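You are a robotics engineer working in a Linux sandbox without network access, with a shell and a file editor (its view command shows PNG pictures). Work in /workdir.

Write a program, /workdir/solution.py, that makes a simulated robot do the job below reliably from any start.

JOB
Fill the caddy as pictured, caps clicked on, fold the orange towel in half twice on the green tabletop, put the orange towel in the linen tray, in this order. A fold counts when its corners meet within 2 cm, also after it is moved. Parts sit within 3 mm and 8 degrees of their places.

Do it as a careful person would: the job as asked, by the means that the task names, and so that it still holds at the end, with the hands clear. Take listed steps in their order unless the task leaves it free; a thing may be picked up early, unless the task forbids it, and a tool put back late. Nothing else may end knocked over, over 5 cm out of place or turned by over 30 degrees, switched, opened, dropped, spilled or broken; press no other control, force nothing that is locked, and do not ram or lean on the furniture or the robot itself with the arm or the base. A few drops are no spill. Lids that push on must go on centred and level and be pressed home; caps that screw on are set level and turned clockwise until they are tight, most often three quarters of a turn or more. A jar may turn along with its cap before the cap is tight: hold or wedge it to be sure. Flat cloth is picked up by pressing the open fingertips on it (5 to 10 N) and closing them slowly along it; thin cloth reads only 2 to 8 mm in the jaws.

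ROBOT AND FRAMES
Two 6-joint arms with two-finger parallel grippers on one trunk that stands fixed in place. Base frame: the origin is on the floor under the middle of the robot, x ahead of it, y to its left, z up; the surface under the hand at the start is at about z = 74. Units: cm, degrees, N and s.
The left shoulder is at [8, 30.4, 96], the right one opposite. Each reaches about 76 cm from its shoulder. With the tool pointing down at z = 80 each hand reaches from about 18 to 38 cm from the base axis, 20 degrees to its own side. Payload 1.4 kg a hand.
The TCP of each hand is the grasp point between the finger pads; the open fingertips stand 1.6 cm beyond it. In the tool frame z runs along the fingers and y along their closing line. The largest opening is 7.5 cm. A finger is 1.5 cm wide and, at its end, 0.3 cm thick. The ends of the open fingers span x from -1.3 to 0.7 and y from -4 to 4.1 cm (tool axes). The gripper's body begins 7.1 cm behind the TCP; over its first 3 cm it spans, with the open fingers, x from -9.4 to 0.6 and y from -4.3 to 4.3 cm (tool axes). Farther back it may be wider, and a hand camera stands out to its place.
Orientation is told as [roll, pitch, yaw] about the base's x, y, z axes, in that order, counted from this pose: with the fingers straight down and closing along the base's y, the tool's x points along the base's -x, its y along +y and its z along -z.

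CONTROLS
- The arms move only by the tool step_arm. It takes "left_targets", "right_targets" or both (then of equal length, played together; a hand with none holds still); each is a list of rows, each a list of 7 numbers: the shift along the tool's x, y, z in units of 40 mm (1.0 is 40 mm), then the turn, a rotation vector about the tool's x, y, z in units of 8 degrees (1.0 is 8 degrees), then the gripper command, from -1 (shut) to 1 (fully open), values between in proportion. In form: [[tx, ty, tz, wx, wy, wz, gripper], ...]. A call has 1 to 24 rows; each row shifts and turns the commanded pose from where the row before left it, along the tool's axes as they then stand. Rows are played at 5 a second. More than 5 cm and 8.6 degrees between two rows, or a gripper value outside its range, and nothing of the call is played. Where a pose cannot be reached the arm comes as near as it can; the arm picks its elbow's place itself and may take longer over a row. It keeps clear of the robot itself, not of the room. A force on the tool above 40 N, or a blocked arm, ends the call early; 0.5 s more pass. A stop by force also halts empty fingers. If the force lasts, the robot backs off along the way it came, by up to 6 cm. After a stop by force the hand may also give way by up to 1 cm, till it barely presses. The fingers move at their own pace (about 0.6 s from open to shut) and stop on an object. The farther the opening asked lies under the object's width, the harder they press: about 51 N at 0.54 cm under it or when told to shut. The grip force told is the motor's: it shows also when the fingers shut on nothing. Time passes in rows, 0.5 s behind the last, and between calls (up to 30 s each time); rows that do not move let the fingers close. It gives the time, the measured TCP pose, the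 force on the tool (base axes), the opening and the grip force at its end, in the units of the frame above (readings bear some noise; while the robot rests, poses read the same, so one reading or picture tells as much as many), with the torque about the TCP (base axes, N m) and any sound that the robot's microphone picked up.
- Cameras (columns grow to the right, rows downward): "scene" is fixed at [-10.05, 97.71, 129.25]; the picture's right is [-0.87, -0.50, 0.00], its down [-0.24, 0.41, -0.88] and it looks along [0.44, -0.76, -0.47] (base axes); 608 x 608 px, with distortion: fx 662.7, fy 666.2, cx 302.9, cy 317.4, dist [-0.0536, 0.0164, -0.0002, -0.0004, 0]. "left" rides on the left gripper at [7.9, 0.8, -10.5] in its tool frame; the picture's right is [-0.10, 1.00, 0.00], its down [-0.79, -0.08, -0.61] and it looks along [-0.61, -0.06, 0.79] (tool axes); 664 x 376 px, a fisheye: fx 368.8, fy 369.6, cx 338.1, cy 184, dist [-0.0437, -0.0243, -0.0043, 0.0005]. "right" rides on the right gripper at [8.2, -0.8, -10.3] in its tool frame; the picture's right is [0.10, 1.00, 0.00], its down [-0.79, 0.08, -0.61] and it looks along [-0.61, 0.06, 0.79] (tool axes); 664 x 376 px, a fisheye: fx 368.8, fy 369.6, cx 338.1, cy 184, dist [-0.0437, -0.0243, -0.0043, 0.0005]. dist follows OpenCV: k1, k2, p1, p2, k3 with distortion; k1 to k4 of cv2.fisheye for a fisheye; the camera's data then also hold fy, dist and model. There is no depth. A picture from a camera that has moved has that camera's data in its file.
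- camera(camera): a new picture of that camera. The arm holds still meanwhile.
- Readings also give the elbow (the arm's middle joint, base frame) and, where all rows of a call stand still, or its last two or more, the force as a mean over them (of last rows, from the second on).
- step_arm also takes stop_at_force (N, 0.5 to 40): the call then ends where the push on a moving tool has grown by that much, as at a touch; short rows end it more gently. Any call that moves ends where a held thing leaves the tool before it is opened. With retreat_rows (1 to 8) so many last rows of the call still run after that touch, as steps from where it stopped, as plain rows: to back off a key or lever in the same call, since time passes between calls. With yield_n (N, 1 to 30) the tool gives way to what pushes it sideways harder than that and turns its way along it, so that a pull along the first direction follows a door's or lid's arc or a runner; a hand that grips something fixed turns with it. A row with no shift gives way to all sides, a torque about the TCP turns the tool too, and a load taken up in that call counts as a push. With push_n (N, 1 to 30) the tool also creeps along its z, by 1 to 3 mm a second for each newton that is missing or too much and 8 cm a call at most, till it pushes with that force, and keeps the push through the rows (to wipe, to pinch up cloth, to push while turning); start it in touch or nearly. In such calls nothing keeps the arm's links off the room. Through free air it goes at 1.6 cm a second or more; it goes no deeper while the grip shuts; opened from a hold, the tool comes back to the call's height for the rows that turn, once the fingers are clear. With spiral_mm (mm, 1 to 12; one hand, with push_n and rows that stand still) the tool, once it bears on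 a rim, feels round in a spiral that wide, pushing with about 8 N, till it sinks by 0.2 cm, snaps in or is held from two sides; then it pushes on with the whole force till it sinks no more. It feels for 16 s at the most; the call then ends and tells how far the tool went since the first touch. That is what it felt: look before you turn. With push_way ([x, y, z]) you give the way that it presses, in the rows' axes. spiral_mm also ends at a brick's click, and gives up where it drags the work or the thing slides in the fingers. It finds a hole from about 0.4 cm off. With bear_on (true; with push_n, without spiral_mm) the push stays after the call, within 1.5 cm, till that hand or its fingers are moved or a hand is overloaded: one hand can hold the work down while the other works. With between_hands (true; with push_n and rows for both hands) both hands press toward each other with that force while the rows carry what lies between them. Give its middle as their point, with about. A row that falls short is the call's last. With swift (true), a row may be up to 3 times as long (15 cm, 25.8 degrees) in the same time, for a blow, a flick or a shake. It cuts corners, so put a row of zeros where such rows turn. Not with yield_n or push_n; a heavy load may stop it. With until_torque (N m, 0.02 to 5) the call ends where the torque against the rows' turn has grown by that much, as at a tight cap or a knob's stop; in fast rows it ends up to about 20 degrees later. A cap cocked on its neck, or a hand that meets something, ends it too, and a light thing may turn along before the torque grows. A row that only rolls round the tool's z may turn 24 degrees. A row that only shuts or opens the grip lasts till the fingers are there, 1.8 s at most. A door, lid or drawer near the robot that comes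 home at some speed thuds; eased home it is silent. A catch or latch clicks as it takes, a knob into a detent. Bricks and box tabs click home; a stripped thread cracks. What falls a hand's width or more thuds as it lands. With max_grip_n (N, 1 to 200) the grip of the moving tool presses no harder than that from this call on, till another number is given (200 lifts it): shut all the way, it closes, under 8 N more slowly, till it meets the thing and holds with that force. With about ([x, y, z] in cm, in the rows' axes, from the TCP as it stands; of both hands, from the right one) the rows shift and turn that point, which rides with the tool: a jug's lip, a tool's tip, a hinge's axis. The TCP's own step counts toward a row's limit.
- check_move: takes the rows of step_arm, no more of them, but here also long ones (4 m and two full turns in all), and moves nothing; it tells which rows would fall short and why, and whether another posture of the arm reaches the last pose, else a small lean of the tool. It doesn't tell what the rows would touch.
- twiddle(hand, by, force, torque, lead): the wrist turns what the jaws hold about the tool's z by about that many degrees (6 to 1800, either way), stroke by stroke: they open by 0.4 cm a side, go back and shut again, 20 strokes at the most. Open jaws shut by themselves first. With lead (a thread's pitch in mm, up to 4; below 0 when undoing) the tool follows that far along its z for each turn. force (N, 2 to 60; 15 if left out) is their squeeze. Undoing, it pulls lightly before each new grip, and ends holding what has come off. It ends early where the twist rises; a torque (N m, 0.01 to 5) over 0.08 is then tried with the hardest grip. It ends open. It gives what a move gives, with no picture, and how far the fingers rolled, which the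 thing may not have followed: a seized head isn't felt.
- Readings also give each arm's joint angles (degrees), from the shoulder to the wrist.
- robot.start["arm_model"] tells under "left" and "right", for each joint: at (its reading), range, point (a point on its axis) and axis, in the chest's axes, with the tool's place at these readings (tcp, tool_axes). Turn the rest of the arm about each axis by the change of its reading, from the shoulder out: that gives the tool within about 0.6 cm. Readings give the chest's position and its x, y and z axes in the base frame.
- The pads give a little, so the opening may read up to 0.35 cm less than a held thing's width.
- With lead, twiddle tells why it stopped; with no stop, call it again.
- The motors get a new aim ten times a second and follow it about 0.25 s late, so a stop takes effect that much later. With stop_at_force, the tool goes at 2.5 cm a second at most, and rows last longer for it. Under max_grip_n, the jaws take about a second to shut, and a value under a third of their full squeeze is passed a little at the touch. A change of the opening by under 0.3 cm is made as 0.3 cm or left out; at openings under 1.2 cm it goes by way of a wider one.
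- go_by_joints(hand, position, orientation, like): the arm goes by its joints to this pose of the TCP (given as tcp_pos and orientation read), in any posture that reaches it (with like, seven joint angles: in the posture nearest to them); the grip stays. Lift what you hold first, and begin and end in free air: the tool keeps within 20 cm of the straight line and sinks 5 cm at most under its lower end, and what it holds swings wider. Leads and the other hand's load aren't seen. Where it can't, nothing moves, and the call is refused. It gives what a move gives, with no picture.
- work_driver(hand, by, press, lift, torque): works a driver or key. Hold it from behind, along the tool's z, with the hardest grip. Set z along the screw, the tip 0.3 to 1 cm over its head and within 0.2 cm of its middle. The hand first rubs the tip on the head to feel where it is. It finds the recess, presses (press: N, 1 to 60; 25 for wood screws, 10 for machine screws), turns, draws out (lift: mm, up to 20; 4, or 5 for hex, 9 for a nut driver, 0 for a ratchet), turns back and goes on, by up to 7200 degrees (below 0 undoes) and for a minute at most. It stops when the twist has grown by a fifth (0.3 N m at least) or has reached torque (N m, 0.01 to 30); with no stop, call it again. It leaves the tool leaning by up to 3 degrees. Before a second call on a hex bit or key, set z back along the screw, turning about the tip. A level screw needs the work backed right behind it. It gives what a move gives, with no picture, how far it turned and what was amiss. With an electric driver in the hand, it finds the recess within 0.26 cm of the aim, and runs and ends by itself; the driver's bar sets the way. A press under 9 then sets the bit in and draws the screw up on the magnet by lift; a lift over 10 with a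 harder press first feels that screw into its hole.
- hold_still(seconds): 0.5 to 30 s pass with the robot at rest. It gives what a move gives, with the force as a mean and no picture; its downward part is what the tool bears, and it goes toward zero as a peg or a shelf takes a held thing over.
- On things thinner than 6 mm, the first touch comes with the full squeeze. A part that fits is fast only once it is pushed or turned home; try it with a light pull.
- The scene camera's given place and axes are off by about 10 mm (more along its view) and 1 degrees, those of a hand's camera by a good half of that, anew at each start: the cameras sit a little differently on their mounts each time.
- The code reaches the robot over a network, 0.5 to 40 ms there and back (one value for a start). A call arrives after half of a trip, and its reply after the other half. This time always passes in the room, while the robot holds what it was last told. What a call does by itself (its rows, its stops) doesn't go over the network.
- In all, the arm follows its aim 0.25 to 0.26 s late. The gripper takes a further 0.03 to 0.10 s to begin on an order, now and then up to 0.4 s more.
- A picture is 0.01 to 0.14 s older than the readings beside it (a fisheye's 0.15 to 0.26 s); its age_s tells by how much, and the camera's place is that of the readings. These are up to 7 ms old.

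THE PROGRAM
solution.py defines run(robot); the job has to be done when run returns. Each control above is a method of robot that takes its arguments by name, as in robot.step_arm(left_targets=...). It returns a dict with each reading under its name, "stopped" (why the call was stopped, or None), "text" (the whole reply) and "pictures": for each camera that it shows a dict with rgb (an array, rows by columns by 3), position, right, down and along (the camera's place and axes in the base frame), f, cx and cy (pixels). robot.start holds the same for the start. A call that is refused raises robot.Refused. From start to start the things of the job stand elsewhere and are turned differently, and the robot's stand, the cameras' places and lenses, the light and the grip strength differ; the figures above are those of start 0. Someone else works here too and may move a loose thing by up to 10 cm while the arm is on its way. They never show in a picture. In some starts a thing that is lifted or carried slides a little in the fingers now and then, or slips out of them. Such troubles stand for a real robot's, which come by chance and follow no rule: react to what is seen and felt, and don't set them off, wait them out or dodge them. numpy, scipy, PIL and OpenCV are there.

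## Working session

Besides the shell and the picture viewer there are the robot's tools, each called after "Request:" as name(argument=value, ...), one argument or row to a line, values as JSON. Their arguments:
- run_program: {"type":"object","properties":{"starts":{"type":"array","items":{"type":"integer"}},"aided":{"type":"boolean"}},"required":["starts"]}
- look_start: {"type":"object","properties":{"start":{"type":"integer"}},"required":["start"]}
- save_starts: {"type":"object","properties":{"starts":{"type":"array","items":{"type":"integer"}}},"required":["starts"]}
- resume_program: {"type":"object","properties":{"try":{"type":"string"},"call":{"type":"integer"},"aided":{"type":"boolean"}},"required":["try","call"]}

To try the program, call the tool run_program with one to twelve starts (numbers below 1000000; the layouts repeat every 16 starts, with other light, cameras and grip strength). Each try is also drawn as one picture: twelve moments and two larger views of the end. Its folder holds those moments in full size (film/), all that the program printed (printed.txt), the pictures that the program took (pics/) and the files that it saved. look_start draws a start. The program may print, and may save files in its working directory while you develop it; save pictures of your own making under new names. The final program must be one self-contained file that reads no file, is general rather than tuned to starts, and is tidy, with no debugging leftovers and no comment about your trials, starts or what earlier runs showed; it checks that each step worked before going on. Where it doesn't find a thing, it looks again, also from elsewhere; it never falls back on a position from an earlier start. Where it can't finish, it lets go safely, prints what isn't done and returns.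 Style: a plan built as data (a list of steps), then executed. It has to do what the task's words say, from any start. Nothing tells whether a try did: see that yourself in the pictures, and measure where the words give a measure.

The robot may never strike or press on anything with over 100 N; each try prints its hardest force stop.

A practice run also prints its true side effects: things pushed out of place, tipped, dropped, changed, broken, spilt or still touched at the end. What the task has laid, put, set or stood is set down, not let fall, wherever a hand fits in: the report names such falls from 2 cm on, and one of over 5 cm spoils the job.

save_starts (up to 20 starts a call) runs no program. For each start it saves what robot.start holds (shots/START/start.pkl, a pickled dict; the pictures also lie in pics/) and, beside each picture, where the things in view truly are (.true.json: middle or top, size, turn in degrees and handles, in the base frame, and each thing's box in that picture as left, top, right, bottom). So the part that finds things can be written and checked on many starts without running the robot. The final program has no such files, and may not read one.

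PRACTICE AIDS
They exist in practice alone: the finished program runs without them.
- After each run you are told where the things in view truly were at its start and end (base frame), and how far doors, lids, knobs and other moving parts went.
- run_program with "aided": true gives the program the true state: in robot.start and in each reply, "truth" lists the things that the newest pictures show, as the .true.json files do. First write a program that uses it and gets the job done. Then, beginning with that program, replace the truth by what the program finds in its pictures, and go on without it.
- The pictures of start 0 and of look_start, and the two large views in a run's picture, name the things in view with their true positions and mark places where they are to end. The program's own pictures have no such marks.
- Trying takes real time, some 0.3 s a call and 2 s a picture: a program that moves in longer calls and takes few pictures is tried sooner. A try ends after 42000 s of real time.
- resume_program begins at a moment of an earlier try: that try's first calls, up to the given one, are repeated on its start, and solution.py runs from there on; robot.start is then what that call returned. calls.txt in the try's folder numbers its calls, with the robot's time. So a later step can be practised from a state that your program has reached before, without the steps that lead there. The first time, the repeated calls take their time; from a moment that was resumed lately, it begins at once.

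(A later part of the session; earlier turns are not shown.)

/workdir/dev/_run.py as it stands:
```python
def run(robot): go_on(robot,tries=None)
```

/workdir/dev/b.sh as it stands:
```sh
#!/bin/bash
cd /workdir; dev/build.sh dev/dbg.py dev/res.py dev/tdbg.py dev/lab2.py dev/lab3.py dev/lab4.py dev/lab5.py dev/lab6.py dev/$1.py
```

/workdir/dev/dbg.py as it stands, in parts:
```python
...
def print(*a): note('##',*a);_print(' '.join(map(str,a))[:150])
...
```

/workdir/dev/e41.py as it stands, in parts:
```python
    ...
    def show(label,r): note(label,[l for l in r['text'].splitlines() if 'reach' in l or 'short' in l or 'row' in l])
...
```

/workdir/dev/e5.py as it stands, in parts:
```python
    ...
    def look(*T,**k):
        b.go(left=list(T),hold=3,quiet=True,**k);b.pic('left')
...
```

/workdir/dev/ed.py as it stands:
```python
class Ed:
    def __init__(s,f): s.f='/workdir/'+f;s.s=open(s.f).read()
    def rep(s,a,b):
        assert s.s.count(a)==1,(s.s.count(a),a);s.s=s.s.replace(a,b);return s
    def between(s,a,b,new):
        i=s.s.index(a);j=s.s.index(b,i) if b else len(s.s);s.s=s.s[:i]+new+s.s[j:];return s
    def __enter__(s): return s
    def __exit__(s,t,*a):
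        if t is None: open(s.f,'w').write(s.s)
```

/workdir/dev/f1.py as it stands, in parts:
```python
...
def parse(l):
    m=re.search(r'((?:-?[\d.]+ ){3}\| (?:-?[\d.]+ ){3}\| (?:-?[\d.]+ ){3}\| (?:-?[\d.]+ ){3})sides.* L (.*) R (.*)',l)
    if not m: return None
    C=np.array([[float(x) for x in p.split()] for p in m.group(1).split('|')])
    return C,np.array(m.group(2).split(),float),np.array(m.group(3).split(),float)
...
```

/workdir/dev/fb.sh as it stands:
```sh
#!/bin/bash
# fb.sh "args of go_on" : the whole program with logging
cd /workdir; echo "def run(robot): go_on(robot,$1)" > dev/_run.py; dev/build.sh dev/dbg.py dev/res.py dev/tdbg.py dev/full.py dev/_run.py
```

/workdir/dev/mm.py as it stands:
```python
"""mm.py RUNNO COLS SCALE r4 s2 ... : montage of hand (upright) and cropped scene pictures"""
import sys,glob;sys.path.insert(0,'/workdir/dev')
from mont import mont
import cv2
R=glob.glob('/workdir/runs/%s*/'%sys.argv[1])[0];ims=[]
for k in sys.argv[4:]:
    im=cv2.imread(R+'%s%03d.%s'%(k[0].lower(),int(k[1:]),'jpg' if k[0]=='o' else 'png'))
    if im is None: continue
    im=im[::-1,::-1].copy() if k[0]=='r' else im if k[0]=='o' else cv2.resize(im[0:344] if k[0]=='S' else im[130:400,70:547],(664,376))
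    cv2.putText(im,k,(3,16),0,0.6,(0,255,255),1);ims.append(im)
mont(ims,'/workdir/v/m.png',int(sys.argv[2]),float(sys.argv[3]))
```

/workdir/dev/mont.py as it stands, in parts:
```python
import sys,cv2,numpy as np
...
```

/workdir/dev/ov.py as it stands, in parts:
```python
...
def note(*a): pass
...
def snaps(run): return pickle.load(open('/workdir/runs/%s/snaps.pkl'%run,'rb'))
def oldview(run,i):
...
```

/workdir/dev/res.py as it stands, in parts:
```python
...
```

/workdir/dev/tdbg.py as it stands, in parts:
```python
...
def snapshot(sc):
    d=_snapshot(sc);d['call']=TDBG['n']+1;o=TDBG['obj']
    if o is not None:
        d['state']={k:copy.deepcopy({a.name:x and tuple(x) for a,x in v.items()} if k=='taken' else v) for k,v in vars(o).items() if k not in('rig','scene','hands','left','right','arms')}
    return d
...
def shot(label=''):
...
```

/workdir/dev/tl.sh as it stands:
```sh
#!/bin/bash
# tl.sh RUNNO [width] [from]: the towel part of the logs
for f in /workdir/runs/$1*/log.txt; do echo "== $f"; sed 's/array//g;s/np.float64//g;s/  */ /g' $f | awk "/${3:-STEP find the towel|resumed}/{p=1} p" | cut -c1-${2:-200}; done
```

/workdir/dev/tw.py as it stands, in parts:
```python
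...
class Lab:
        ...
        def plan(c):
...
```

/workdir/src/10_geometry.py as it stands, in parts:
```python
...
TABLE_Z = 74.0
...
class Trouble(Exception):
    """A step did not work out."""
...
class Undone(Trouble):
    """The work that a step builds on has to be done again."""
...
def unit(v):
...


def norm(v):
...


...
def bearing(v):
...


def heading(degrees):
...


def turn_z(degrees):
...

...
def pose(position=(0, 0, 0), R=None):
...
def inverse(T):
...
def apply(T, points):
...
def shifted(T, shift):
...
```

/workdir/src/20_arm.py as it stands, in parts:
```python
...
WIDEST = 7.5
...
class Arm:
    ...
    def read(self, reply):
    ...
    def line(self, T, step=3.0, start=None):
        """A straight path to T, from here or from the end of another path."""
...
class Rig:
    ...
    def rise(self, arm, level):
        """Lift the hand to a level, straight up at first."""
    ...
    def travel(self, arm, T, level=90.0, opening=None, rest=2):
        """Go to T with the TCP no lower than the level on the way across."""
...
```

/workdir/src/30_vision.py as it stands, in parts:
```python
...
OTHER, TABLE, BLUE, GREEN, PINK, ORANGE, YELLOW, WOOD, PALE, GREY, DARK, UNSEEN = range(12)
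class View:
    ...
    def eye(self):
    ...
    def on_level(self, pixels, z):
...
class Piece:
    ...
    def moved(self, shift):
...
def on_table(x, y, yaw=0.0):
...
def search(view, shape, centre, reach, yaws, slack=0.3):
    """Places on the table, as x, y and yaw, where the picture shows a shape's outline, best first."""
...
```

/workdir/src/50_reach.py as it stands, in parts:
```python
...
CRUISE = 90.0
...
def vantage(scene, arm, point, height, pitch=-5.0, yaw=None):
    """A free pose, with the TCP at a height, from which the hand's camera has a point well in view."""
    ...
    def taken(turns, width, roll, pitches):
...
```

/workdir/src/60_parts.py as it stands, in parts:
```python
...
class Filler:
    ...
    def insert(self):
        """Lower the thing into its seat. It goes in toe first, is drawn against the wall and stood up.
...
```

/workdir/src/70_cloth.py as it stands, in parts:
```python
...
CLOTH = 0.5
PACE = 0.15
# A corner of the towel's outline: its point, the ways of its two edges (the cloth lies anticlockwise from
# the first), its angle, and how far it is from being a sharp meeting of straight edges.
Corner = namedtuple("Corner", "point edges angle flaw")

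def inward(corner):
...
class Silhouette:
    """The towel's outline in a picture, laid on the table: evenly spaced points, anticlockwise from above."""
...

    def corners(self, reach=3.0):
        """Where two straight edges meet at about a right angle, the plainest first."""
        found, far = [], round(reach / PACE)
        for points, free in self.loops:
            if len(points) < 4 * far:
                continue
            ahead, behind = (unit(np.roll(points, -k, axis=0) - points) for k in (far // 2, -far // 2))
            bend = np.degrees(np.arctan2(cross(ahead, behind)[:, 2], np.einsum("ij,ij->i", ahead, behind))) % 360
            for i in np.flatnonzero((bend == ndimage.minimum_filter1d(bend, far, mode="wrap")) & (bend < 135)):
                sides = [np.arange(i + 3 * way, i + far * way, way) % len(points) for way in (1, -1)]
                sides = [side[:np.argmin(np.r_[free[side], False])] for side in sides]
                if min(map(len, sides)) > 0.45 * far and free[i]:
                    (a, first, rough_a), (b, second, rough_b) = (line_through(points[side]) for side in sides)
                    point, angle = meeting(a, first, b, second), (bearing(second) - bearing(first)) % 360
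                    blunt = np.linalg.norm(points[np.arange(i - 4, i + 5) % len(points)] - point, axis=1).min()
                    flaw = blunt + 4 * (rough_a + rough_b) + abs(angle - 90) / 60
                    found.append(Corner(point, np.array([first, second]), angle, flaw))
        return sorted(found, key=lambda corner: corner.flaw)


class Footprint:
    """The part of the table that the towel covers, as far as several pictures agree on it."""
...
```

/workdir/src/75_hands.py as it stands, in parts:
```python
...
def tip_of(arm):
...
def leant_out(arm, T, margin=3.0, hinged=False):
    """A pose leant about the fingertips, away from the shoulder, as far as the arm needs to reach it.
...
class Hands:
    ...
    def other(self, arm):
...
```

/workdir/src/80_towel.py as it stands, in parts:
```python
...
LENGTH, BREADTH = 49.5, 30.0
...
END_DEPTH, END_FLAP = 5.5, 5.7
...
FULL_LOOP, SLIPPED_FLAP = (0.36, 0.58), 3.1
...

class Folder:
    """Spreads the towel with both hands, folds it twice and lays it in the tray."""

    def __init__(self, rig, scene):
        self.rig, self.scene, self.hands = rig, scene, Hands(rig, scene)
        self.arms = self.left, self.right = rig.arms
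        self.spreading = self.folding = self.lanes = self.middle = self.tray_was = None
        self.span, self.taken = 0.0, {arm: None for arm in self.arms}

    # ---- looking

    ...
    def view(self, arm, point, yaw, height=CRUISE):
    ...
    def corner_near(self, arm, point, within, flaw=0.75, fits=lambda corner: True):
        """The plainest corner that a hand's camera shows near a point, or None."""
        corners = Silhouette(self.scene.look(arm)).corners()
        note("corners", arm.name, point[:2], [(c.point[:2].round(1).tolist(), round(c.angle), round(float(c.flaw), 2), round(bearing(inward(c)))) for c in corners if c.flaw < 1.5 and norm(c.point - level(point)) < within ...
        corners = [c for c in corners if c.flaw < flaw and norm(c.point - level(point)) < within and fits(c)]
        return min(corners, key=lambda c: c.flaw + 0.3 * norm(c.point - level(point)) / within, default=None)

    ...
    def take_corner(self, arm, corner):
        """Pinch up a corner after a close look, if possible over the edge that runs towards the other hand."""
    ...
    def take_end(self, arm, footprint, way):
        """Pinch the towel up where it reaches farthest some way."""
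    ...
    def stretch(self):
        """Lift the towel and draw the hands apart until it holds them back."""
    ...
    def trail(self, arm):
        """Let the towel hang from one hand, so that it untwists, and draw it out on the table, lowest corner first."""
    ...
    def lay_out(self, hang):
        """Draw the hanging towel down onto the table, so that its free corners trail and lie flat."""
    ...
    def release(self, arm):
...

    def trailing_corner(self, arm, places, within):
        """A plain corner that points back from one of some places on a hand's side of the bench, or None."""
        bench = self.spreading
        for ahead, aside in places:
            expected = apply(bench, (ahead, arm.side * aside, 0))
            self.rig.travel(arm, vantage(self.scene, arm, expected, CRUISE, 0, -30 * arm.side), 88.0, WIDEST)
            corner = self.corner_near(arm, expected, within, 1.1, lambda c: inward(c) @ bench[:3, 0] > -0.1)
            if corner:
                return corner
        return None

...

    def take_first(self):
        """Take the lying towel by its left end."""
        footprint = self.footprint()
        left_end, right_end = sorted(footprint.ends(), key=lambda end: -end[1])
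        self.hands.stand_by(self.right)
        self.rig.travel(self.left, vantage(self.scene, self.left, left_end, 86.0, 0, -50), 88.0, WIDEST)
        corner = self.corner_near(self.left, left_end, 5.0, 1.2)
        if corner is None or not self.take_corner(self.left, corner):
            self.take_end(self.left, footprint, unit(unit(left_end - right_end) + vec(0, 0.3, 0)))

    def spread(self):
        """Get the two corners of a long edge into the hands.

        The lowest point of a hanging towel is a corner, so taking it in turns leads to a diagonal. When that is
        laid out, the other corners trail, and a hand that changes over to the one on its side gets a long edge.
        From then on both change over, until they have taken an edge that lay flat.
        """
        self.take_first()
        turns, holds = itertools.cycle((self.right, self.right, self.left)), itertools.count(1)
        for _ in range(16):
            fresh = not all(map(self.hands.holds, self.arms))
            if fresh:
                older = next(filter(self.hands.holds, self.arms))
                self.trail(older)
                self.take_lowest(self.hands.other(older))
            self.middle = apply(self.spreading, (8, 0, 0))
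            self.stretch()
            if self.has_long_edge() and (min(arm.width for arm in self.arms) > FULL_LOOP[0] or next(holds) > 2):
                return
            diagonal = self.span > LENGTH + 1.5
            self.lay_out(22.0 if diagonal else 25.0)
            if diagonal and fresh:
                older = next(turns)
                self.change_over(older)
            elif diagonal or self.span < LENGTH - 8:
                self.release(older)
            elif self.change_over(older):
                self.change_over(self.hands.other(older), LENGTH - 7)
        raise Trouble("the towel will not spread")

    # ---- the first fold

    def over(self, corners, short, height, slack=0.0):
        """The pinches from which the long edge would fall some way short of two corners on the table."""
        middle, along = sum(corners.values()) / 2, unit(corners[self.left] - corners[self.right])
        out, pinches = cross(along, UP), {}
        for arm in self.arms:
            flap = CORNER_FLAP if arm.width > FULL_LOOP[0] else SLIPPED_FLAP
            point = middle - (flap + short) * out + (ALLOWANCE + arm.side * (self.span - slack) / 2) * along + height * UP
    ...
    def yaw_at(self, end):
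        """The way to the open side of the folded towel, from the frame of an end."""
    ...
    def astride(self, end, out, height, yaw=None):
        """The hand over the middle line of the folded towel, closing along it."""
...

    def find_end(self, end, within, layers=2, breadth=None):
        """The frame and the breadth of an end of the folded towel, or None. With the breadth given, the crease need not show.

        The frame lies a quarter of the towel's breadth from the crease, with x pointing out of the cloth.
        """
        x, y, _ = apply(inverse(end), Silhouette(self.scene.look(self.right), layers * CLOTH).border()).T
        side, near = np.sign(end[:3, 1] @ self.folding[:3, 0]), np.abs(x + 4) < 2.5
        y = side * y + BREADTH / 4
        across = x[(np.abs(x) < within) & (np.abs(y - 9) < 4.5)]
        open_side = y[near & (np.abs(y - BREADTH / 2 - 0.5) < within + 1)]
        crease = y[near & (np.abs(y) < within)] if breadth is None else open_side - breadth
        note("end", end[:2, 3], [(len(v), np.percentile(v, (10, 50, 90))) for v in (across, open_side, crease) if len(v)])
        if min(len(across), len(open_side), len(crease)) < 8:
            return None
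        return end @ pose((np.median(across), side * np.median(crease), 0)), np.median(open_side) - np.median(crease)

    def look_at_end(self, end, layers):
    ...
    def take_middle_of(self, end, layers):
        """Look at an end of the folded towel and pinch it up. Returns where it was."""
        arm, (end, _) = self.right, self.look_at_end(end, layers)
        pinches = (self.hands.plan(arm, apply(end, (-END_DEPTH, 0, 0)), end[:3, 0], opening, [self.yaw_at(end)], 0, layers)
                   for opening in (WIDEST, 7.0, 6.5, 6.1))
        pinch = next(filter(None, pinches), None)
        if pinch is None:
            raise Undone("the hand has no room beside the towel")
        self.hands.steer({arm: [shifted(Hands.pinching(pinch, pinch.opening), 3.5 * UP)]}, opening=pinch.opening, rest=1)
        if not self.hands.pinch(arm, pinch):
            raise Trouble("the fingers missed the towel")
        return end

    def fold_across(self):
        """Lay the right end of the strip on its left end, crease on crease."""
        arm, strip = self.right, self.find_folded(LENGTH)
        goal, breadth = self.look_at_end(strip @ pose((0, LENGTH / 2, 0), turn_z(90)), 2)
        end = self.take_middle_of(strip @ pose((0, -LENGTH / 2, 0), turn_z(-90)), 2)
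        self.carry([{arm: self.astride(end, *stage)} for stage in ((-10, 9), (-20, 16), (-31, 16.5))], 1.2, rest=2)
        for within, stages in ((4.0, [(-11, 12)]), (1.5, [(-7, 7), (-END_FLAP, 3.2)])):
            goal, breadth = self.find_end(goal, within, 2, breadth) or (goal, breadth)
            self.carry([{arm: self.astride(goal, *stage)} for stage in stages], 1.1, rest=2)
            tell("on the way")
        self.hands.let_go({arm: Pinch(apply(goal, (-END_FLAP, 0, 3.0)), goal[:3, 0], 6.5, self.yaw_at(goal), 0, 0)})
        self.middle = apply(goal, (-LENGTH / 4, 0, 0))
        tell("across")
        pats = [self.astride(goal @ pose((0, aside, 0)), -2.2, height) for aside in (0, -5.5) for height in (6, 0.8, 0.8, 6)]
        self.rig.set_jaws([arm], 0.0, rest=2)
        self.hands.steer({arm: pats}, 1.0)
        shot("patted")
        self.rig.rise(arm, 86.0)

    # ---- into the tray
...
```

View /workdir/v/m.png

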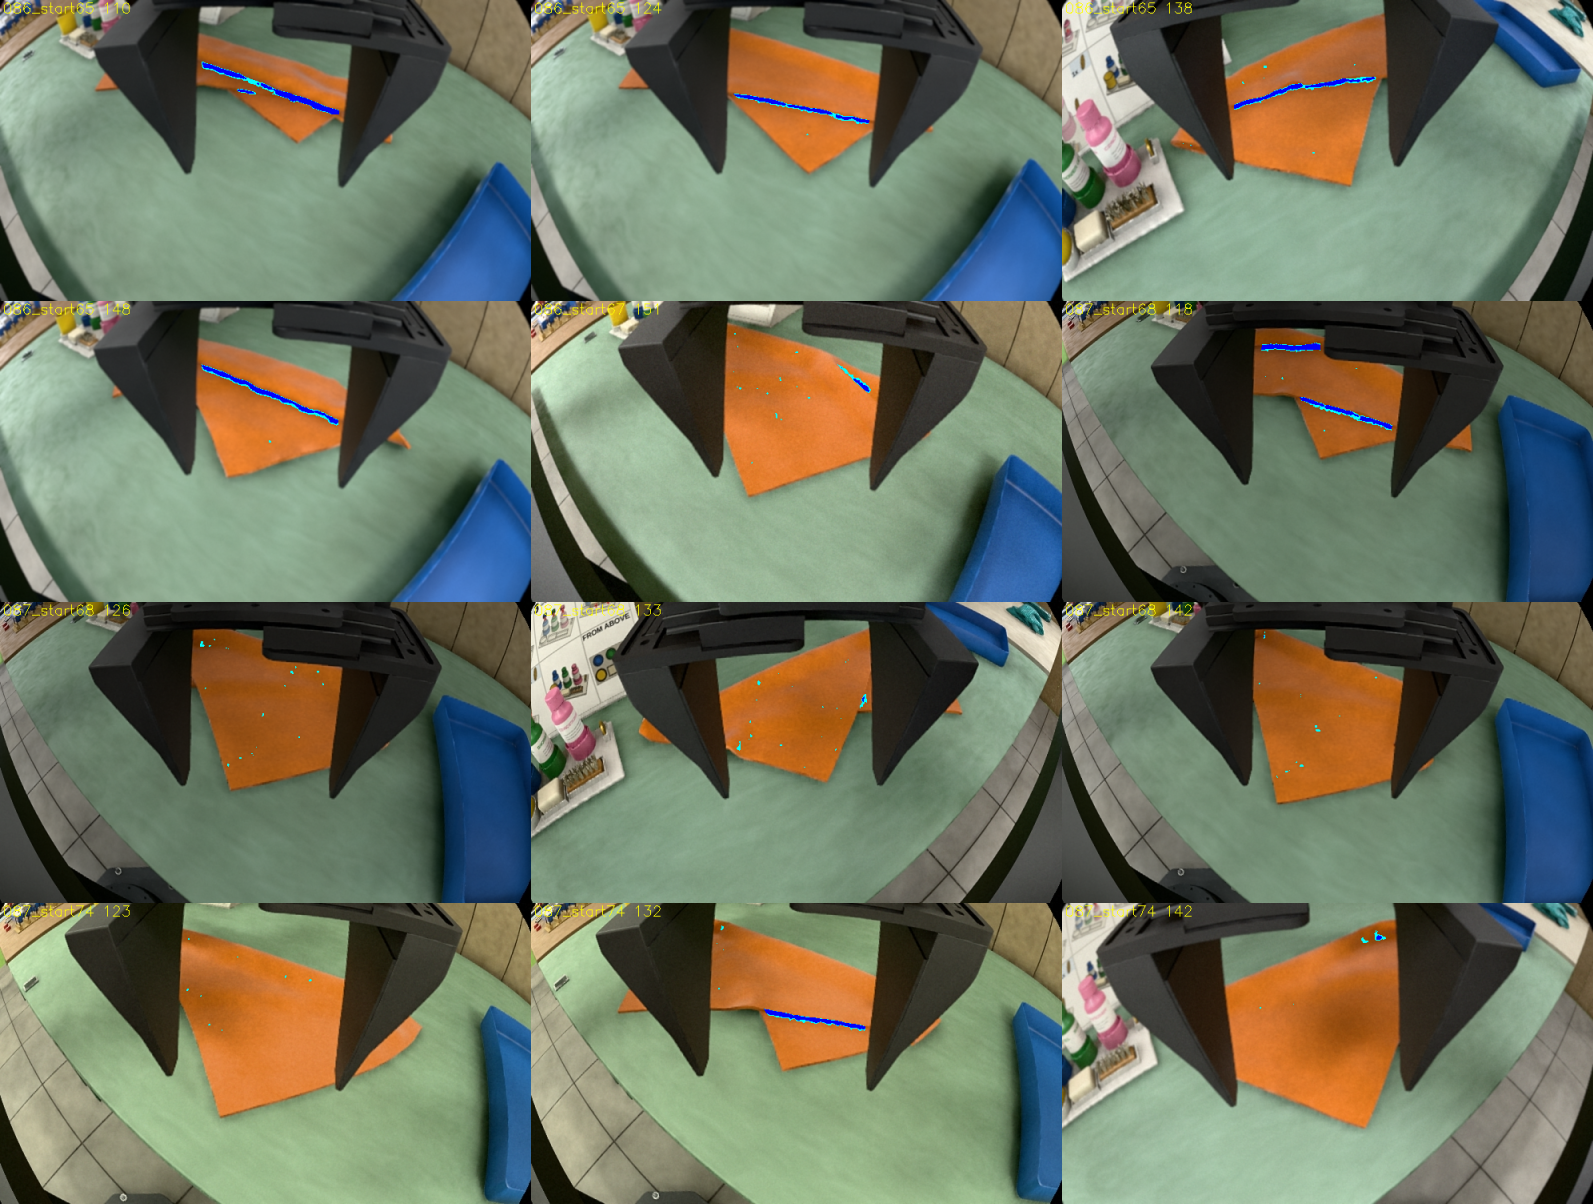

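```bash
cd /workdir && dev/tl.sh 087_start68 190 "125 c398. pinched" | head -32; python3 dev/mm.py 087_start68 3 0.8 r128 r129 r135 r137 r138 r144; sed -n 50,92p src/50_reach.py
```

```text
== /workdir/runs/087_start68/log.txt
 [125 c398] pinched left [34.73 -1.97] 40 -5 0.43
 [125 c398] span 60.76371943843733 59.18707299165083
 [125 c398] s6 hang 28.4 0.5 78.8 | 22.1 -39.6 99.9 | 21.2 -23.2 79.2 | 22.9 17.3 100.3 sides 45.7 26.4 45.7 27.8 open 0.27 L 23.5 17.2 100.4 0.43 R 23.0 -39.9 100.1 0.4
 [125 c398] s7 laid 37.7 0.5 74.3 | 49.4 -31.1 78.4 | 33.8 -23.5 74.3 | 49.3 9.5 78.3 sides 33.9 17.8 36.7 15.2 open 0.54 L 49.8 9.1 78.3 0.43 R 50.2 -31.1 77.9 0.36
 [126 c420] corners right [ 33. -29.] [([33.9, -23.6], 95, 0.33, 6)]
 [127 c422] corners right [ 33.94 -23.55] [([33.7, -23.3], 94, 0.24, 6)]
 [127 c422] pinched right [ 37.59 -24.39] 53 0 0.32
 [127 c422] span 48.324576288590556 45.90822089411827
 [127 c422] s8 hang 28.7 12.6 76.1 | 23.6 -35.5 74.5 | 23.3 -33.8 103.1 | 22.2 11.4 103.1 sides 48.4 28.7 45.2 27.8 open 0.13 L 22.8 11.3 103.2 0.43 R 23.0 -33.5 103.1 0.29
 [127 c422] s9 laid 29.4 14.5 74.3 | 28.0 -35.2 74.3 | 50.2 -31.2 78.7 | 49.4 9.5 78.4 sides 49.7 23.0 40.7 21.0 open 0.81 L 49.9 9.1 78.4 0.4 R 49.9 -30.7 78.0 0.29
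 [128 c441] corners right [ 33. -29.] []
 [129 c443] corners right [ 41. -27.] [([52.1, -35.0], 87, 0.41, 138)]
 [129 c443] s10 one hand 30.5 -2.4 108.5 | 39.0 0.2 75.3 | 35.5 -15.7 86.0 | 36.0 -4.0 132.1 sides 34.4 19.5 47.6 24.3 open 0.12 L 36.1 -4.0 132.2 0.4 R 28.3 -42.4 97.4 7.49
 [129 c443] trailed 29.9 39.5 74.3 | 47.9 1.0 75.6 | 21.6 12.6 74.3 | 35.6 50.6 82.8 sides 42.5 28.8 41.4 15.1 open 0.56 L 36.2 50.1 82.9 0.4 R 28.3 -42.4 97.4 7.49
 [132 c455] pinched right [47.49 4.86] 6 -10 0.32
 [132 c455] span 62.19092767805317 60.199587703999136
 [132 c455] s11 hang 11.4 -1.1 90.7 | 23.2 -40.1 101.4 | 17.9 -24.2 80.3 | 22.8 17.6 100.1 sides 42.1 26.9 46.5 23.8 open 0.3 L 23.4 17.6 100.2 0.4 R 23.0 -40.4 100.0 0.25
 [132 c455] s12 laid 34.7 0.8 74.3 | 50.4 -31.1 79.9 | 31.6 -24.0 74.3 | 49.4 9.7 78.4 sides 36.0 20.9 38.3 17.7 open 0.5 L 49.9 9.2 78.4 0.4 R 50.0 -31.3 77.9 0.25
 [133 c475] corners left [33. 7.] [([34.9, 0.2], 94, 0.29, -14)]
 [134 c477] corners left [34.87 0.15] [([34.7, 0.3], 95, 0.23, -13)]
 [134 c477] pinched left [38.79 0.87] -61 0 0.43
 [134 c477] span 46.79618011830391 45.45616792140436
 [134 c477] s13 hang 22.9 12.2 103.0 | 22.9 -33.4 104.4 | 16.0 -34.6 77.8 | 23.2 13.6 77.4 sides 45.6 27.5 48.7 25.6 open 0.18 L 23.2 11.1 103.2 0.4 R 22.8 -33.7 103.0 0.25
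 [134 c477] s14 laid 50.1 10.5 77.9 | 50.3 -30.8 80.1 | 27.4 -34.7 74.3 | 30.3 14.4 74.3 sides 41.4 23.9 49.2 20.5 open 0.83 L 50.3 9.1 77.9 0.4 R 49.9 -30.9 78.0 0.25
 [135 c496] corners left [33. 7.] [([30.7, 14.1], 91, 0.16, -52)]
 [136 c498] corners left [30.75 14.11] [([30.4, 13.9], 93, 0.15, -51)]
 [136 c498] pinched left [33.96 11.93] -97 0 0.43
 [137 c506] corners right [ 33. -29.] []
 [138 c508] corners right [ 41. -27.] []
 [138 c508] s15 one hand 33.3 -7.1 109.4 | 40.7 -11.3 83.6 | 33.4 1.8 94.6 | 35.6 -3.4 131.8 sides 27.2 18.6 37.6 22.8 open 0.14 L 36.5 -4.2 132.0 0.4 R 28.6 -42.2 97.6 7.49
 [138 c508] trailed 34.9 41.7 74.3 | 40.3 -0.7 75.0 | 33.0 20.7 74.3 | 35.2 50.8 83.9 sides 42.7 22.6 31.7 13.2 open 0.51 L 36.2 50.2 82.9 0.4 R 28.6 -42.2 97.6 7.49


def facing(arm, point):
    """The hand's most natural yaw at a point."""
    return float(np.clip(0.6 * bearing(point - arm.kin.points[0]), -45, 45))


def in_line_of_sight(scene, eye, point):
    """Whether neither the robot nor a tall thing stands between an eye and a point."""
    rays = unit(point + np.array([(0, 0, 0), (0, 0, TABLE_Z - point[2])]) - eye)
    solids = [(piece, np.eye(4)) for piece in FURNITURE]
    solids += [(piece, thing.pose()) for thing in scene.things.values() if thing.found and thing.height > 5
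               and not isinstance(thing.holder, Arm) and norm((thing.pose()[:3, 3] - point)[:2]) > 2 for piece in thing.shape[:3]]
    return all(piece.entry(apply(inverse(T), eye), rays @ T[:3, :3]).min() > norm(point - eye) for piece, T in solids)


def vantage(scene, arm, point, height, pitch=-5.0, yaw=None):
    """A free pose, with the TCP at a height, from which the hand's camera has a point well in view."""
    yaw = facing(arm, point) if yaw is None else yaw
    choices = itertools.product((0, 15, -15, 30, -30, 50, -50, 75, -75, 100, -100), (0, 10, -10, -20, 20), (25, 18, 32), (0, 4))
    hidden = []
    for turn, lean, angle, rise in sorted(choices, key=lambda c: abs(c[0]) + 1.5 * abs(c[1]) + 2 * abs(c[2] - 25) + 6 * c[3]):
        R = tool_axes(0, pitch + lean, yaw + turn)
        eye, ray = R @ arm.mount[:3, 3], R @ vec(-math.sin(math.radians(angle)), 0, math.cos(math.radians(angle)))
        if ray[2] < -0.3:
            T = pose(point - eye - ray * (point[2] - eye[2] - height - rise) / ray[2], R)
            clear = in_line_of_sight(scene, T[:3, 3] + eye, point)
            if (clear or not hidden) and clearance(scene, T, WIDEST) > 1.5 and arm.reaches(T):
                if clear:
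                    return T
                hidden.append(T)
    if not hidden:
        raise Trouble(f"the {arm.name} hand finds no place to look at {point.round()} from")
    return hidden[0]


# A grip: the height of the point taken on the thing, that point in the tool's frame, the jaws' width for each
# turn of the hand against the thing (None: any turn), the squeeze, the room beside the fingers, the best pitch.
Grip = namedtuple("Grip", "height point widths force room pitch")

# A hold: the hand's poses in the frames of the thing and of its seat, and the jaws' width on it and before.
Hold = namedtuple("Hold", "pick place width opening gaps cost")
```

View /workdir/v/m.png

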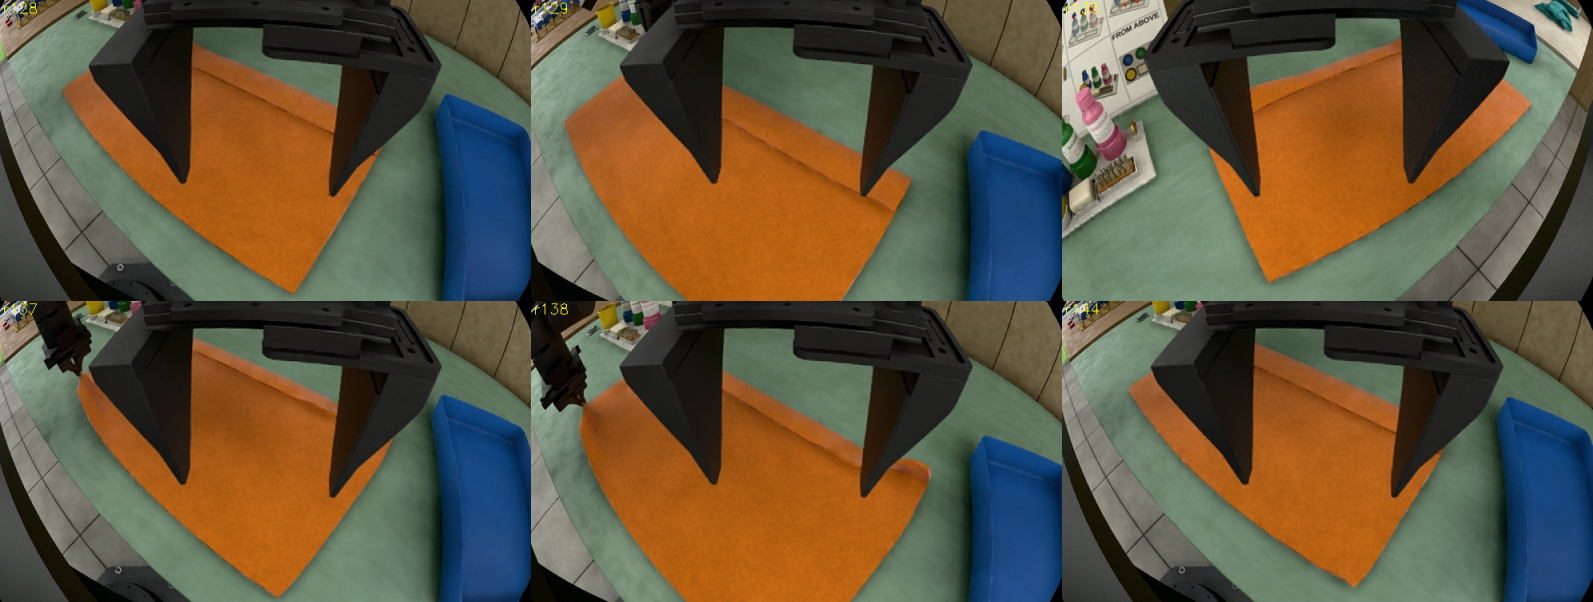

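```bash
cd /workdir && python3 - <<'P'
import sys; sys.path.insert(0,'dev')
from ed import Ed
with Ed('src/70_cloth.py') as e:
    e.rep("""# the first), its angle, and how far it is from being a sharp meeting of straight edges.
Corner = namedtuple("Corner", "point edges angle flaw")""","""# the first), how far it is from being a sharp meeting of straight edges, and how far from it other cloth lies on top.
Corner = namedtuple("Corner", "point edges flaw clear")""")
    e.rep("""    def corners(self, reach=3.0):
        \"\"\"Where two straight edges meet at about a right angle, the plainest first.\"\"\"
        found, far = [], round(reach / PACE)
""","""    def seams(self):
        \"\"\"The points at which an edge of the cloth lies on other cloth. It shows as a thin dark line.\"\"\"
        light = np.log(cv2.GaussianBlur(self.view.rgb[..., :2].sum(axis=2), (0, 0), 1.0) + 8)
        dark = cv2.morphologyEx(light, cv2.MORPH_BLACKHAT, cv2.getStructuringElement(cv2.MORPH_ELLIPSE, (11, 11))) > 0.07
        inner = cv2.erode(self.mask * (self.view.labels == ORANGE), np.ones((9, 9), np.uint8))
        lines, _ = ndimage.label(dark * inner)
        rows, columns = np.nonzero((lines > 0) & (np.bincount(lines.ravel())[lines] > 40))
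        points, border = self.view.on_level(np.c_[columns, rows][::4], TABLE_Z + CLOTH), self.border()
        return points[cdist(points, border).min(axis=1, initial=99) > 1.2]

    def corners(self, reach=3.0):
        \"\"\"Where two straight edges meet at about a right angle, the plainest first.\"\"\"
        found, far, seams = [], round(reach / PACE), self.seams()
""")
    e.rep("found.append(Corner(point, np.array([first, second]), angle, flaw))","found.append(Corner(point, np.array([first, second]), flaw, cdist([point], seams).min(initial=99)))")
with Ed('src/80_towel.py') as e:
    e.rep("round(c.angle), round(float(c.flaw), 2), round(bearing(inward(c))))","round(float(c.flaw), 2), round(bearing(inward(c))), round(c.clear))")
P
grep -n "\.angle" src/*.py
cat > dev/k3.py <<'P'
exec(open('/workdir/dev/ov.py').read())
for run in ('081_start64','081_start70','086_start65','086_start67','087_start68','087_start74'):
    L=open('/workdir/runs/%s/log.txt'%run).read().splitlines()
    for l in L:
        if 'fold the towel once' in l: break
        m=re.search(r'\[(\d+) c\d+\] corners (\w+) \[(.*?)\]',l)
        if 'span' in l: print('   span',l.split()[-1][:4])
        if not m: continue
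        k=int(m.group(1));p=np.array(m.group(3).split(),float);C=np.array([t for t in snaps(run)[k]['truth'] if t['name']=='orange towel'][0]['own_corners'])
        cs=[c for c in Silhouette(oldview(run,k)).corners() if c.flaw<1.1 and norm(c.point[:2]-p)<13]
        print(run,k,m.group(2)[0],[('flaw %.2f clear %.0f err %.1f z %.1f'%(c.flaw,c.clear,d.min(),C[d.argmin(),2]-74)) for c in cs for d in [np.linalg.norm(C[:,:2]-c.point[:2],axis=1)]])
P
python3 dev/k3.py
```

```text
081_start64 117 l ['flaw 0.33 clear 12 err 2.2 z 0.3']
081_start64 118 l ['flaw 0.35 clear 8 err 2.5 z 0.3']
   span 59.9
081_start64 122 l ['flaw 0.25 clear 10 err 2.1 z 0.3']
081_start64 123 l ['flaw 0.16 clear 10 err 2.2 z 0.3']
   span 46.3
081_start64 124 l ['flaw 0.52 clear 2 err 7.2 z 0.4']
081_start64 125 l ['flaw 0.12 clear 3 err 1.9 z 0.4', 'flaw 0.64 clear 2 err 7.5 z 0.4']
081_start64 126 r []
081_start64 127 r []
   span 55.7
081_start64 131 l ['flaw 0.42 clear 5 err 2.1 z 0.3']
081_start64 132 l ['flaw 0.36 clear 5 err 2.1 z 0.3']
   span 45.3
081_start64 133 l []
081_start64 134 l ['flaw 0.57 clear 2 err 6.1 z 0.5']
081_start64 135 l ['flaw 0.40 clear 5 err 3.5 z 0.5', 'flaw 0.59 clear 4 err 4.7 z 2.3', 'flaw 0.66 clear 1 err 6.4 z 0.5']
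081_start64 136 r []
081_start64 137 r []
   span 51.5
081_start64 141 l []
081_start64 142 l []
   span 58.2
081_start64 146 r ['flaw 0.37 clear 15 err 1.7 z 0.3']
081_start64 147 r ['flaw 0.27 clear 15 err 2.0 z 0.3']
   span 44.4
081_start64 148 r ['flaw 0.49 clear 20 err 1.6 z 0.5']
081_start64 149 r []
081_start64 150 l ['flaw 0.38 clear 18 err 1.9 z 0.3']
081_start64 151 l ['flaw 0.28 clear 17 err 2.0 z 0.3']
   span 47.4
081_start70 128 l ['flaw 0.74 clear 9 err 1.4 z 0.3', 'flaw 0.84 clear 3 err 11.9 z 0.2']
081_start70 129 l ['flaw 0.39 clear 9 err 1.2 z 0.3']
   span 55.8
081_start70 133 l ['flaw 0.27 clear 13 err 0.9 z 0.3']
081_start70 134 l ['flaw 0.11 clear 14 err 0.8 z 0.3']
   span 48.2
081_start70 135 l []
081_start70 136 l []
   span 58.3
081_start70 140 r ['flaw 0.30 clear 99 err 0.5 z 0.3']
081_start70 141 r ['flaw 0.24 clear 19 err 0.7 z 0.3']
   span 46.3
081_start70 142 r ['flaw 0.28 clear 16 err 0.7 z 0.3']
081_start70 143 r ['flaw 0.28 clear 16 err 0.9 z 0.3']
081_start70 144 l ['flaw 0.24 clear 16 err 0.5 z 0.3']
081_start70 145 l ['flaw 0.19 clear 14 err 0.8 z 0.3']
   span 48.0
086_start65 105 l ['flaw 0.69 clear 11 err 3.6 z 0.3', 'flaw 0.90 clear 11 err 1.0 z 0.3']
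086_start65 106 l []
   span 50.8
086_start65 110 r ['flaw 0.32 clear 6 err 0.9 z 0.3']
086_start65 111 r ['flaw 0.21 clear 6 err 0.8 z 0.3']
   span 41.2
086_start65 112 r []
086_start65 113 r ['flaw 0.41 clear 7 err 7.3 z 4.4']
086_start65 114 r ['flaw 0.44 clear 2 err 7.5 z 4.4', 'flaw 0.48 clear 3 err 5.5 z 4.4']
086_start65 115 l ['flaw 0.44 clear 11 err 0.2 z 0.3']
   span 48.1
086_start65 119 r []
086_start65 120 r []
   span 53.6
086_start65 124 r ['flaw 0.37 clear 9 err 0.9 z 0.3']
086_start65 125 r ['flaw 0.33 clear 9 err 0.8 z 0.3']
   span 46.8
086_start65 126 r []
086_start65 127 r ['flaw 0.30 clear 7 err 6.3 z 0.3']
086_start65 128 r []
086_start65 129 l ['flaw 0.33 clear 23 err 0.1 z 0.3']
   span 50.0
086_start65 133 r []
086_start65 134 r []
   span 60.2
086_start65 138 l ['flaw 0.27 clear 16 err 0.1 z 0.3']
086_start65 139 l ['flaw 0.19 clear 15 err 0.1 z 0.3']
   span 46.3
086_start65 140 l ['flaw 0.31 clear 22 err 0.1 z 0.8']
086_start65 141 l ['flaw 0.37 clear 18 err 0.3 z 0.8']
086_start65 142 r []
086_start65 143 r ['flaw 0.74 clear 99 err 1.3 z 1.0']
086_start65 144 r ['flaw 0.25 clear 4 err 0.9 z 1.0']
   span 60.2
   span 59.3
086_start65 148 r ['flaw 0.45 clear 13 err 1.0 z 0.7']
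086_start65 149 r ['flaw 0.31 clear 13 err 1.0 z 0.7']
   span 46.2
086_start65 150 r ['flaw 0.36 clear 17 err 0.8 z 0.3']
086_start65 151 r ['flaw 0.36 clear 17 err 0.9 z 0.3']
086_start65 152 l ['flaw 0.22 clear 15 err 0.3 z 0.3']
086_start65 153 l ['flaw 0.21 clear 15 err 0.3 z 0.3']
   span 48.2
086_start67 146 l ['flaw 0.61 clear 12 err 3.4 z 0.3', 'flaw 0.91 clear 10 err 1.6 z 0.3']
086_start67 147 l ['flaw 0.51 clear 8 err 1.4 z 0.3']
   span 52.0
086_start67 151 r ['flaw 0.28 clear 22 err 0.5 z 0.3']
086_start67 152 r ['flaw 0.19 clear 23 err 0.4 z 0.3']
   span 43.2
086_start67 153 r ['flaw 0.37 clear 16 err 0.6 z 0.6']
086_start67 154 r ['flaw 0.20 clear 16 err 0.4 z 0.6']
086_start67 155 l ['flaw 0.23 clear 12 err 0.9 z 0.3']
086_start67 156 l ['flaw 0.19 clear 12 err 0.9 z 0.3']
   span 46.9
087_start68 113 l ['flaw 0.68 clear 10 err 3.5 z 0.3', 'flaw 0.86 clear 3 err 10.4 z 0.2', 'flaw 0.89 clear 8 err 1.1 z 0.3']
087_start68 114 l ['flaw 0.64 clear 10 err 0.4 z 0.3', 'flaw 1.08 clear 8 err 3.1 z 0.3']
   span 56.6
087_start68 118 r ['flaw 0.31 clear 8 err 0.2 z 0.3']
087_start68 119 r ['flaw 0.18 clear 8 err 0.2 z 0.3']
   span 44.1
087_start68 120 r ['flaw 0.31 clear 13 err 0.4 z 0.6']
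087_start68 121 r ['flaw 0.27 clear 4 err 0.4 z 0.6', 'flaw 0.80 clear 1 err 7.7 z 0.6']
087_start68 122 l ['flaw 0.40 clear 15 err 0.7 z 0.3']
   span 59.1
087_start68 126 r ['flaw 0.31 clear 99 err 0.2 z 0.3']
087_start68 127 r ['flaw 0.24 clear 17 err 0.3 z 0.3']
   span 45.9
087_start68 128 r []
087_start68 129 r []
   span 60.1
087_start68 133 l ['flaw 0.28 clear 99 err 0.6 z 0.3']
087_start68 134 l ['flaw 0.23 clear 22 err 0.3 z 0.3']
   span 45.4
087_start68 135 l ['flaw 0.17 clear 22 err 0.5 z 0.3']
087_start68 136 l ['flaw 0.15 clear 20 err 0.5 z 0.3']
087_start68 137 r []
087_start68 138 r []
   span 58.7
087_start68 142 r ['flaw 0.34 clear 99 err 0.1 z 0.3']
087_start68 143 r ['flaw 0.24 clear 15 err 0.2 z 0.3']
   span 46.7
087_start68 144 r ['flaw 0.46 clear 20 err 0.4 z 0.3']
087_start68 145 r ['flaw 0.48 clear 18 err 0.0 z 0.3']
087_start68 146 l ['flaw 0.30 clear 20 err 0.5 z 0.3']
087_start68 147 l ['flaw 0.26 clear 19 err 0.5 z 0.3']
   span 47.1
087_start74 118 l ['flaw 0.29 clear 11 err 0.6 z 0.3']
087_start74 119 l ['flaw 0.32 clear 14 err 0.8 z 0.3']
   span 58.9
087_start74 123 r ['flaw 0.23 clear 99 err 0.6 z 0.3']
087_start74 124 r ['flaw 0.12 clear 99 err 0.6 z 0.3']
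   span 47.4
087_start74 125 r ['flaw 0.57 clear 19 err 0.4 z 1.4']
087_start74 126 r ['flaw 0.55 clear 18 err 1.1 z 1.4']
087_start74 127 l []
087_start74 128 l []
   span 58.3
087_start74 132 r ['flaw 0.26 clear 8 err 0.7 z 0.3']
087_start74 133 r ['flaw 0.18 clear 8 err 0.7 z 0.3']
   span 45.7
087_start74 134 r []
087_start74 135 r ['flaw 0.60 clear 4 err 6.4 z 0.3']
087_start74 136 r ['flaw 0.50 clear 2 err 0.7 z 0.3', 'flaw 0.82 clear 3 err 7.7 z 0.3']
087_start74 137 l []
087_start74 138 l []
   span 55.3
087_start74 142 l ['flaw 0.34 clear 99 err 0.5 z 0.3']
087_start74 143 l ['flaw 0.28 clear 99 err 0.8 z 0.3']
   span 47.4
087_start74 144 l ['flaw 0.40 clear 17 err 0.5 z 0.3']
087_start74 145 l ['flaw 0.35 clear 17 err 0.8 z 0.3']
087_start74 146 r []
087_start74 147 r ['flaw 0.74 clear 6 err 1.9 z 0.3']
087_start74 148 r ['flaw 0.69 clear 6 err 2.8 z 0.3']
   span 46.5
```

```bash
cd /workdir && python3 - <<'P'
import sys; sys.path.insert(0,'dev')
from ed import Ed
with Ed('src/80_towel.py') as e:
    a=e.s.index("    def trailing_corner(");b=e.s.index("    def take_first(self):")
    e.s=e.s[:a]+'''    def trailing_corner(self, arm):
        """A plain corner that points back on a hand's side of the bench, or None."""
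        bench = self.spreading
        for ahead, aside in ((-5, 20), (5, 15)):
            expected = apply(bench, (ahead, arm.side * aside, 0))
            self.rig.travel(arm, vantage(self.scene, arm, expected, CRUISE, 0, -30 * arm.side), 88.0, WIDEST)
            corner = self.corner_near(arm, expected, 13.0, 1.1, lambda c: inward(c) @ bench[:3, 0] > -0.1)
            if corner:
                return corner
        return None

    def take_tail(self, arm, start, end):
        """Take the tail of the towel, which lies drawn out from one point towards another."""
        seen = [self.view(arm, start + share * (end - start), -yaw * arm.side) for share, yaw in ((0.35, 50), (0.2, 20))]
        self.take_end(arm, Footprint(seen), unit(start - end))

    def change_over(self, arm, clear=9.0, beyond=0.0):
        """Let go, and take the corner that trails on the hand's side, if it lies clear and far enough from the other hand."""
        self.release(arm)
        corner = self.trailing_corner(arm)
        if corner is None or corner.clear < clear or norm(corner.point - tip_of(self.hands.other(arm))) < beyond:
            return False
        return self.take_corner(arm, corner)

    def has_long_edge(self):
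        """Whether the hands hold one layer each, taken at the two ends of a long edge that lay flat."""
        left, right = self.taken[self.left], self.taken[self.right]
        if left is None or right is None or max(arm.width for arm in self.arms) > FULL_LOOP[1]:
            return False
        edge = right.point - left.point
        plain = max(left.flaw, right.flaw) < 0.62 and min(left.clear, right.clear) > 8
        straight = min(left.edges[0] @ unit(edge), -right.edges[1] @ unit(edge)) > 0.9
        return plain and straight and abs(norm(edge) - LENGTH) < 2.5 and abs(self.span + 1.7 - LENGTH) < 2.5

'''+e.s[b:]
    a=e.s.index("    def spread(self):");b=e.s.index("    # ---- the first fold")
    e.s=e.s[:a]+'''    def spread(self):
        """Get the two corners of a long edge into the hands.

        The lowest point of a hanging towel is a corner, so taking it in turns leads to a diagonal. When that is
        laid out, the other corners trail on two flaps, and changing over to the upper one gives a long edge.
        From then on both hands change over, until they have a good hold of an edge that lay flat.
        """
        self.take_first()
        poor_holds = itertools.count(1)
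        for _ in range(16):
            if not all(map(self.hands.holds, self.arms)):
                older = next(filter(self.hands.holds, self.arms))
                self.trail(older)
                self.take_tail(self.hands.other(older), *self.lanes[older.name])
            self.middle = apply(self.spreading, (8, 0, 0))
            self.stretch()
            if self.has_long_edge() and (min(arm.width for arm in self.arms) > FULL_LOOP[0] or next(poor_holds) > 2):
                return
            diagonal = self.span > LENGTH + 1.5
            self.lay_out(22.0 if diagonal else 25.0)
            if diagonal:
                if not self.change_over(self.right, 17.0):
                    self.take_tail(self.right, *apply(self.spreading, [(18, -29, 0), (6, 5, 0)]))
                    self.change_over(self.left)
            elif self.span < LENGTH - 8:
                self.release(older)
            elif self.change_over(older):
                self.change_over(self.hands.other(older), beyond=LENGTH - 7)
        raise Trouble("the towel will not spread")

'''+e.s[b:]
    a=e.s.index("    def find_end(self");b=e.s.index("        pinches = (self.hands.plan(arm, apply(end, (-END_DEPTH")
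    e.s=e.s[:a]+'''    def find_end(self, guess, within, layers=2, breadth=None):
        """An end of the folded towel near a guess at its frame, or None. With the breadth given, the crease need not show."""
        shown, side = Silhouette(self.scene.look(self.right), layers * CLOTH), np.sign(guess[:3, 1] @ self.folding[:3, 0])
        (x, y, _), (seam_x, seam_y, _) = ((apply(inverse(guess), points) * (1, side, 1) + (0, BREADTH / 4, 0)).T
                                          for points in (shown.border(), shown.seams()))
        across, near = x[(np.abs(x) < within) & (np.abs(y - 9) < 4.5)], np.abs(x + 4) < 2.5
        open_side = y[near & (np.abs(y - BREADTH / 2 - 0.5) < within + 1)]
        crease = y[near & (np.abs(y) < within)] if breadth is None else open_side - breadth
        note("end", guess[:2, 3], [(len(v), np.percentile(v, (10, 50, 90))) for v in (across, open_side, crease) if len(v)])
        if min(len(across), len(open_side), len(crease)) < 8:
            return None
        across, open_side, crease = map(np.median, (across, open_side, crease))
        depths = np.minimum(across - seam_x, open_side - seam_y)[(seam_y > crease + 5) & (seam_x > -15)]
        note("breadth", round(open_side - crease, 2), "step", round(depths.max(initial=0), 1))
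        return End(guess @ pose((across, side * crease, 0)), open_side - crease, depths.max(initial=0))

    def inspect_end(self, guess, layers):
        """Find an end of the folded towel, and see that its edges meet. After a few poor folds, a poor one has to do."""
        for back in (6.5, 10):
            above = shifted(self.astride(guess, -2.5, 9), -back * heading(self.yaw_at(guess)))
            self.rig.travel(self.right, leant_out(self.right, above, hinged=True), 86.0, WIDEST)
            end = self.find_end(guess, 3.5, layers)
            if end:
                neat = -0.65 < end.breadth - BREADTH / 2 < 0.67 * layers and end.step < 2.4
                if neat or next(self.poor_folds) > 3:
                    return end
                raise Undone("the towel's edges do not meet")
        raise Trouble("the towel has been moved")

    def take_middle_of(self, guess, layers):
        """Look at an end of the folded towel and pinch it up. Returns where it was."""
        arm, end = self.right, self.inspect_end(guess, layers).frame
'''+e.s[b:]
    e.rep("goal, breadth = self.look_at_end(strip @ pose((0, LENGTH / 2, 0), turn_z(90)), 2)","goal, breadth, _ = self.inspect_end(strip @ pose((0, LENGTH / 2, 0), turn_z(90)), 2)")
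    e.rep("""            goal, breadth = self.find_end(goal, within, 2, breadth) or (goal, breadth)
""","""            moved = self.find_end(goal, within, 2, breadth)
            goal = moved.frame if moved else goal
""")
    e.rep("""        shot("patted")
        self.rig.rise(arm, 86.0)
""","""        shot("patted")
        self.inspect_end(goal, 3.4)
""")
    e.rep("""        self.span, self.taken = 0.0, {arm: None for arm in self.arms}
""","""        self.span, self.taken, self.poor_folds = 0.0, {arm: None for arm in self.arms}, itertools.count(1)
""")
    e.rep("""

class Folder:""","""
# An end of the folded towel: its frame (a quarter of the towel's breadth from the crease, with x pointing out of the cloth),
# its breadth, and how far inside its outline the edge of an upper layer lies.
End = namedtuple("End", "frame breadth step")


class Folder:""")
with Ed('dev/tdbg.py') as e:
    e.rep("'left','right','arms')","'left','right','arms','poor_folds')")
P
grep -n "look_at_end\|take_lowest" src/*.py; sed -n '/^def apply/,/^$/p' src/10_geometry.py
cat > dev/k4.py <<'P'
exec(open('/workdir/dev/ov.py').read())
for run in ('078_start50','085_start50','084_start64','081_start64','081_start70','086_start65','086_start67','087_start68','087_start74'):
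    L=open('/workdir/runs/%s/log.txt'%run).read().splitlines();n=0;o=[]
    for l in L:
        m=re.search(r'rectangle \[.*?\] \[(.*?)\]',l)
        if m: al=np.array(m.group(1).split(),float);al*=np.sign(al[1])
        m=re.search(r'\[(\d+) c\d+\] end \[(.*?)\]',l)
        if not m: continue
        k=int(m.group(1));p=np.array(m.group(2).split(),float);n+=1
        if n in (3,4) or n>6: continue
        class W: 
            right=None;folding=np.eye(4)
            class scene: look=lambda a:oldview(run,k)
        e=Folder.find_end(W,on_table(*p,bearing(al if n==1 else -al)),3.5,2 if n<3 else 3.4)
        o.append(e and '%.1f %.1f'%e[1:])
    print(run,o)
P
python3 dev/k4.py
```

```text
def apply(T, points):
    return np.asarray(points, float) @ T[:3, :3].T + T[:3, 3]

078_start50 ['15.2 0.0', '15.0 0.0', '16.0 0.0']
085_start50 ['15.0 0.0', '14.7 1.2', '15.8 0.0']
084_start64 ['15.5 0.0', '15.6 0.0', '16.4 0.0']
081_start64 ['15.4 0.0', '15.7 0.0', None, None]
081_start70 ['14.9 0.0', '15.2 0.0', '15.9 0.0']
086_start65 ['14.8 0.0', '15.0 0.0', '15.7 0.0']
086_start67 ['14.2 0.0', '14.2 0.0', '15.6 0.0']
087_start68 ['15.1 0.0', '15.3 0.0', '15.7 0.0']
087_start74 ['13.5 6.4', '12.5 4.2', '12.2 0.0']
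```

```bash
cd /workdir
dev/fb.sh "tries=None"; python3 -m pyflakes solution.py 2>/dev/null | head; python3 -c "import ast;ast.parse(open('/workdir/solution.py').read())"
```

```text
(no output)
```

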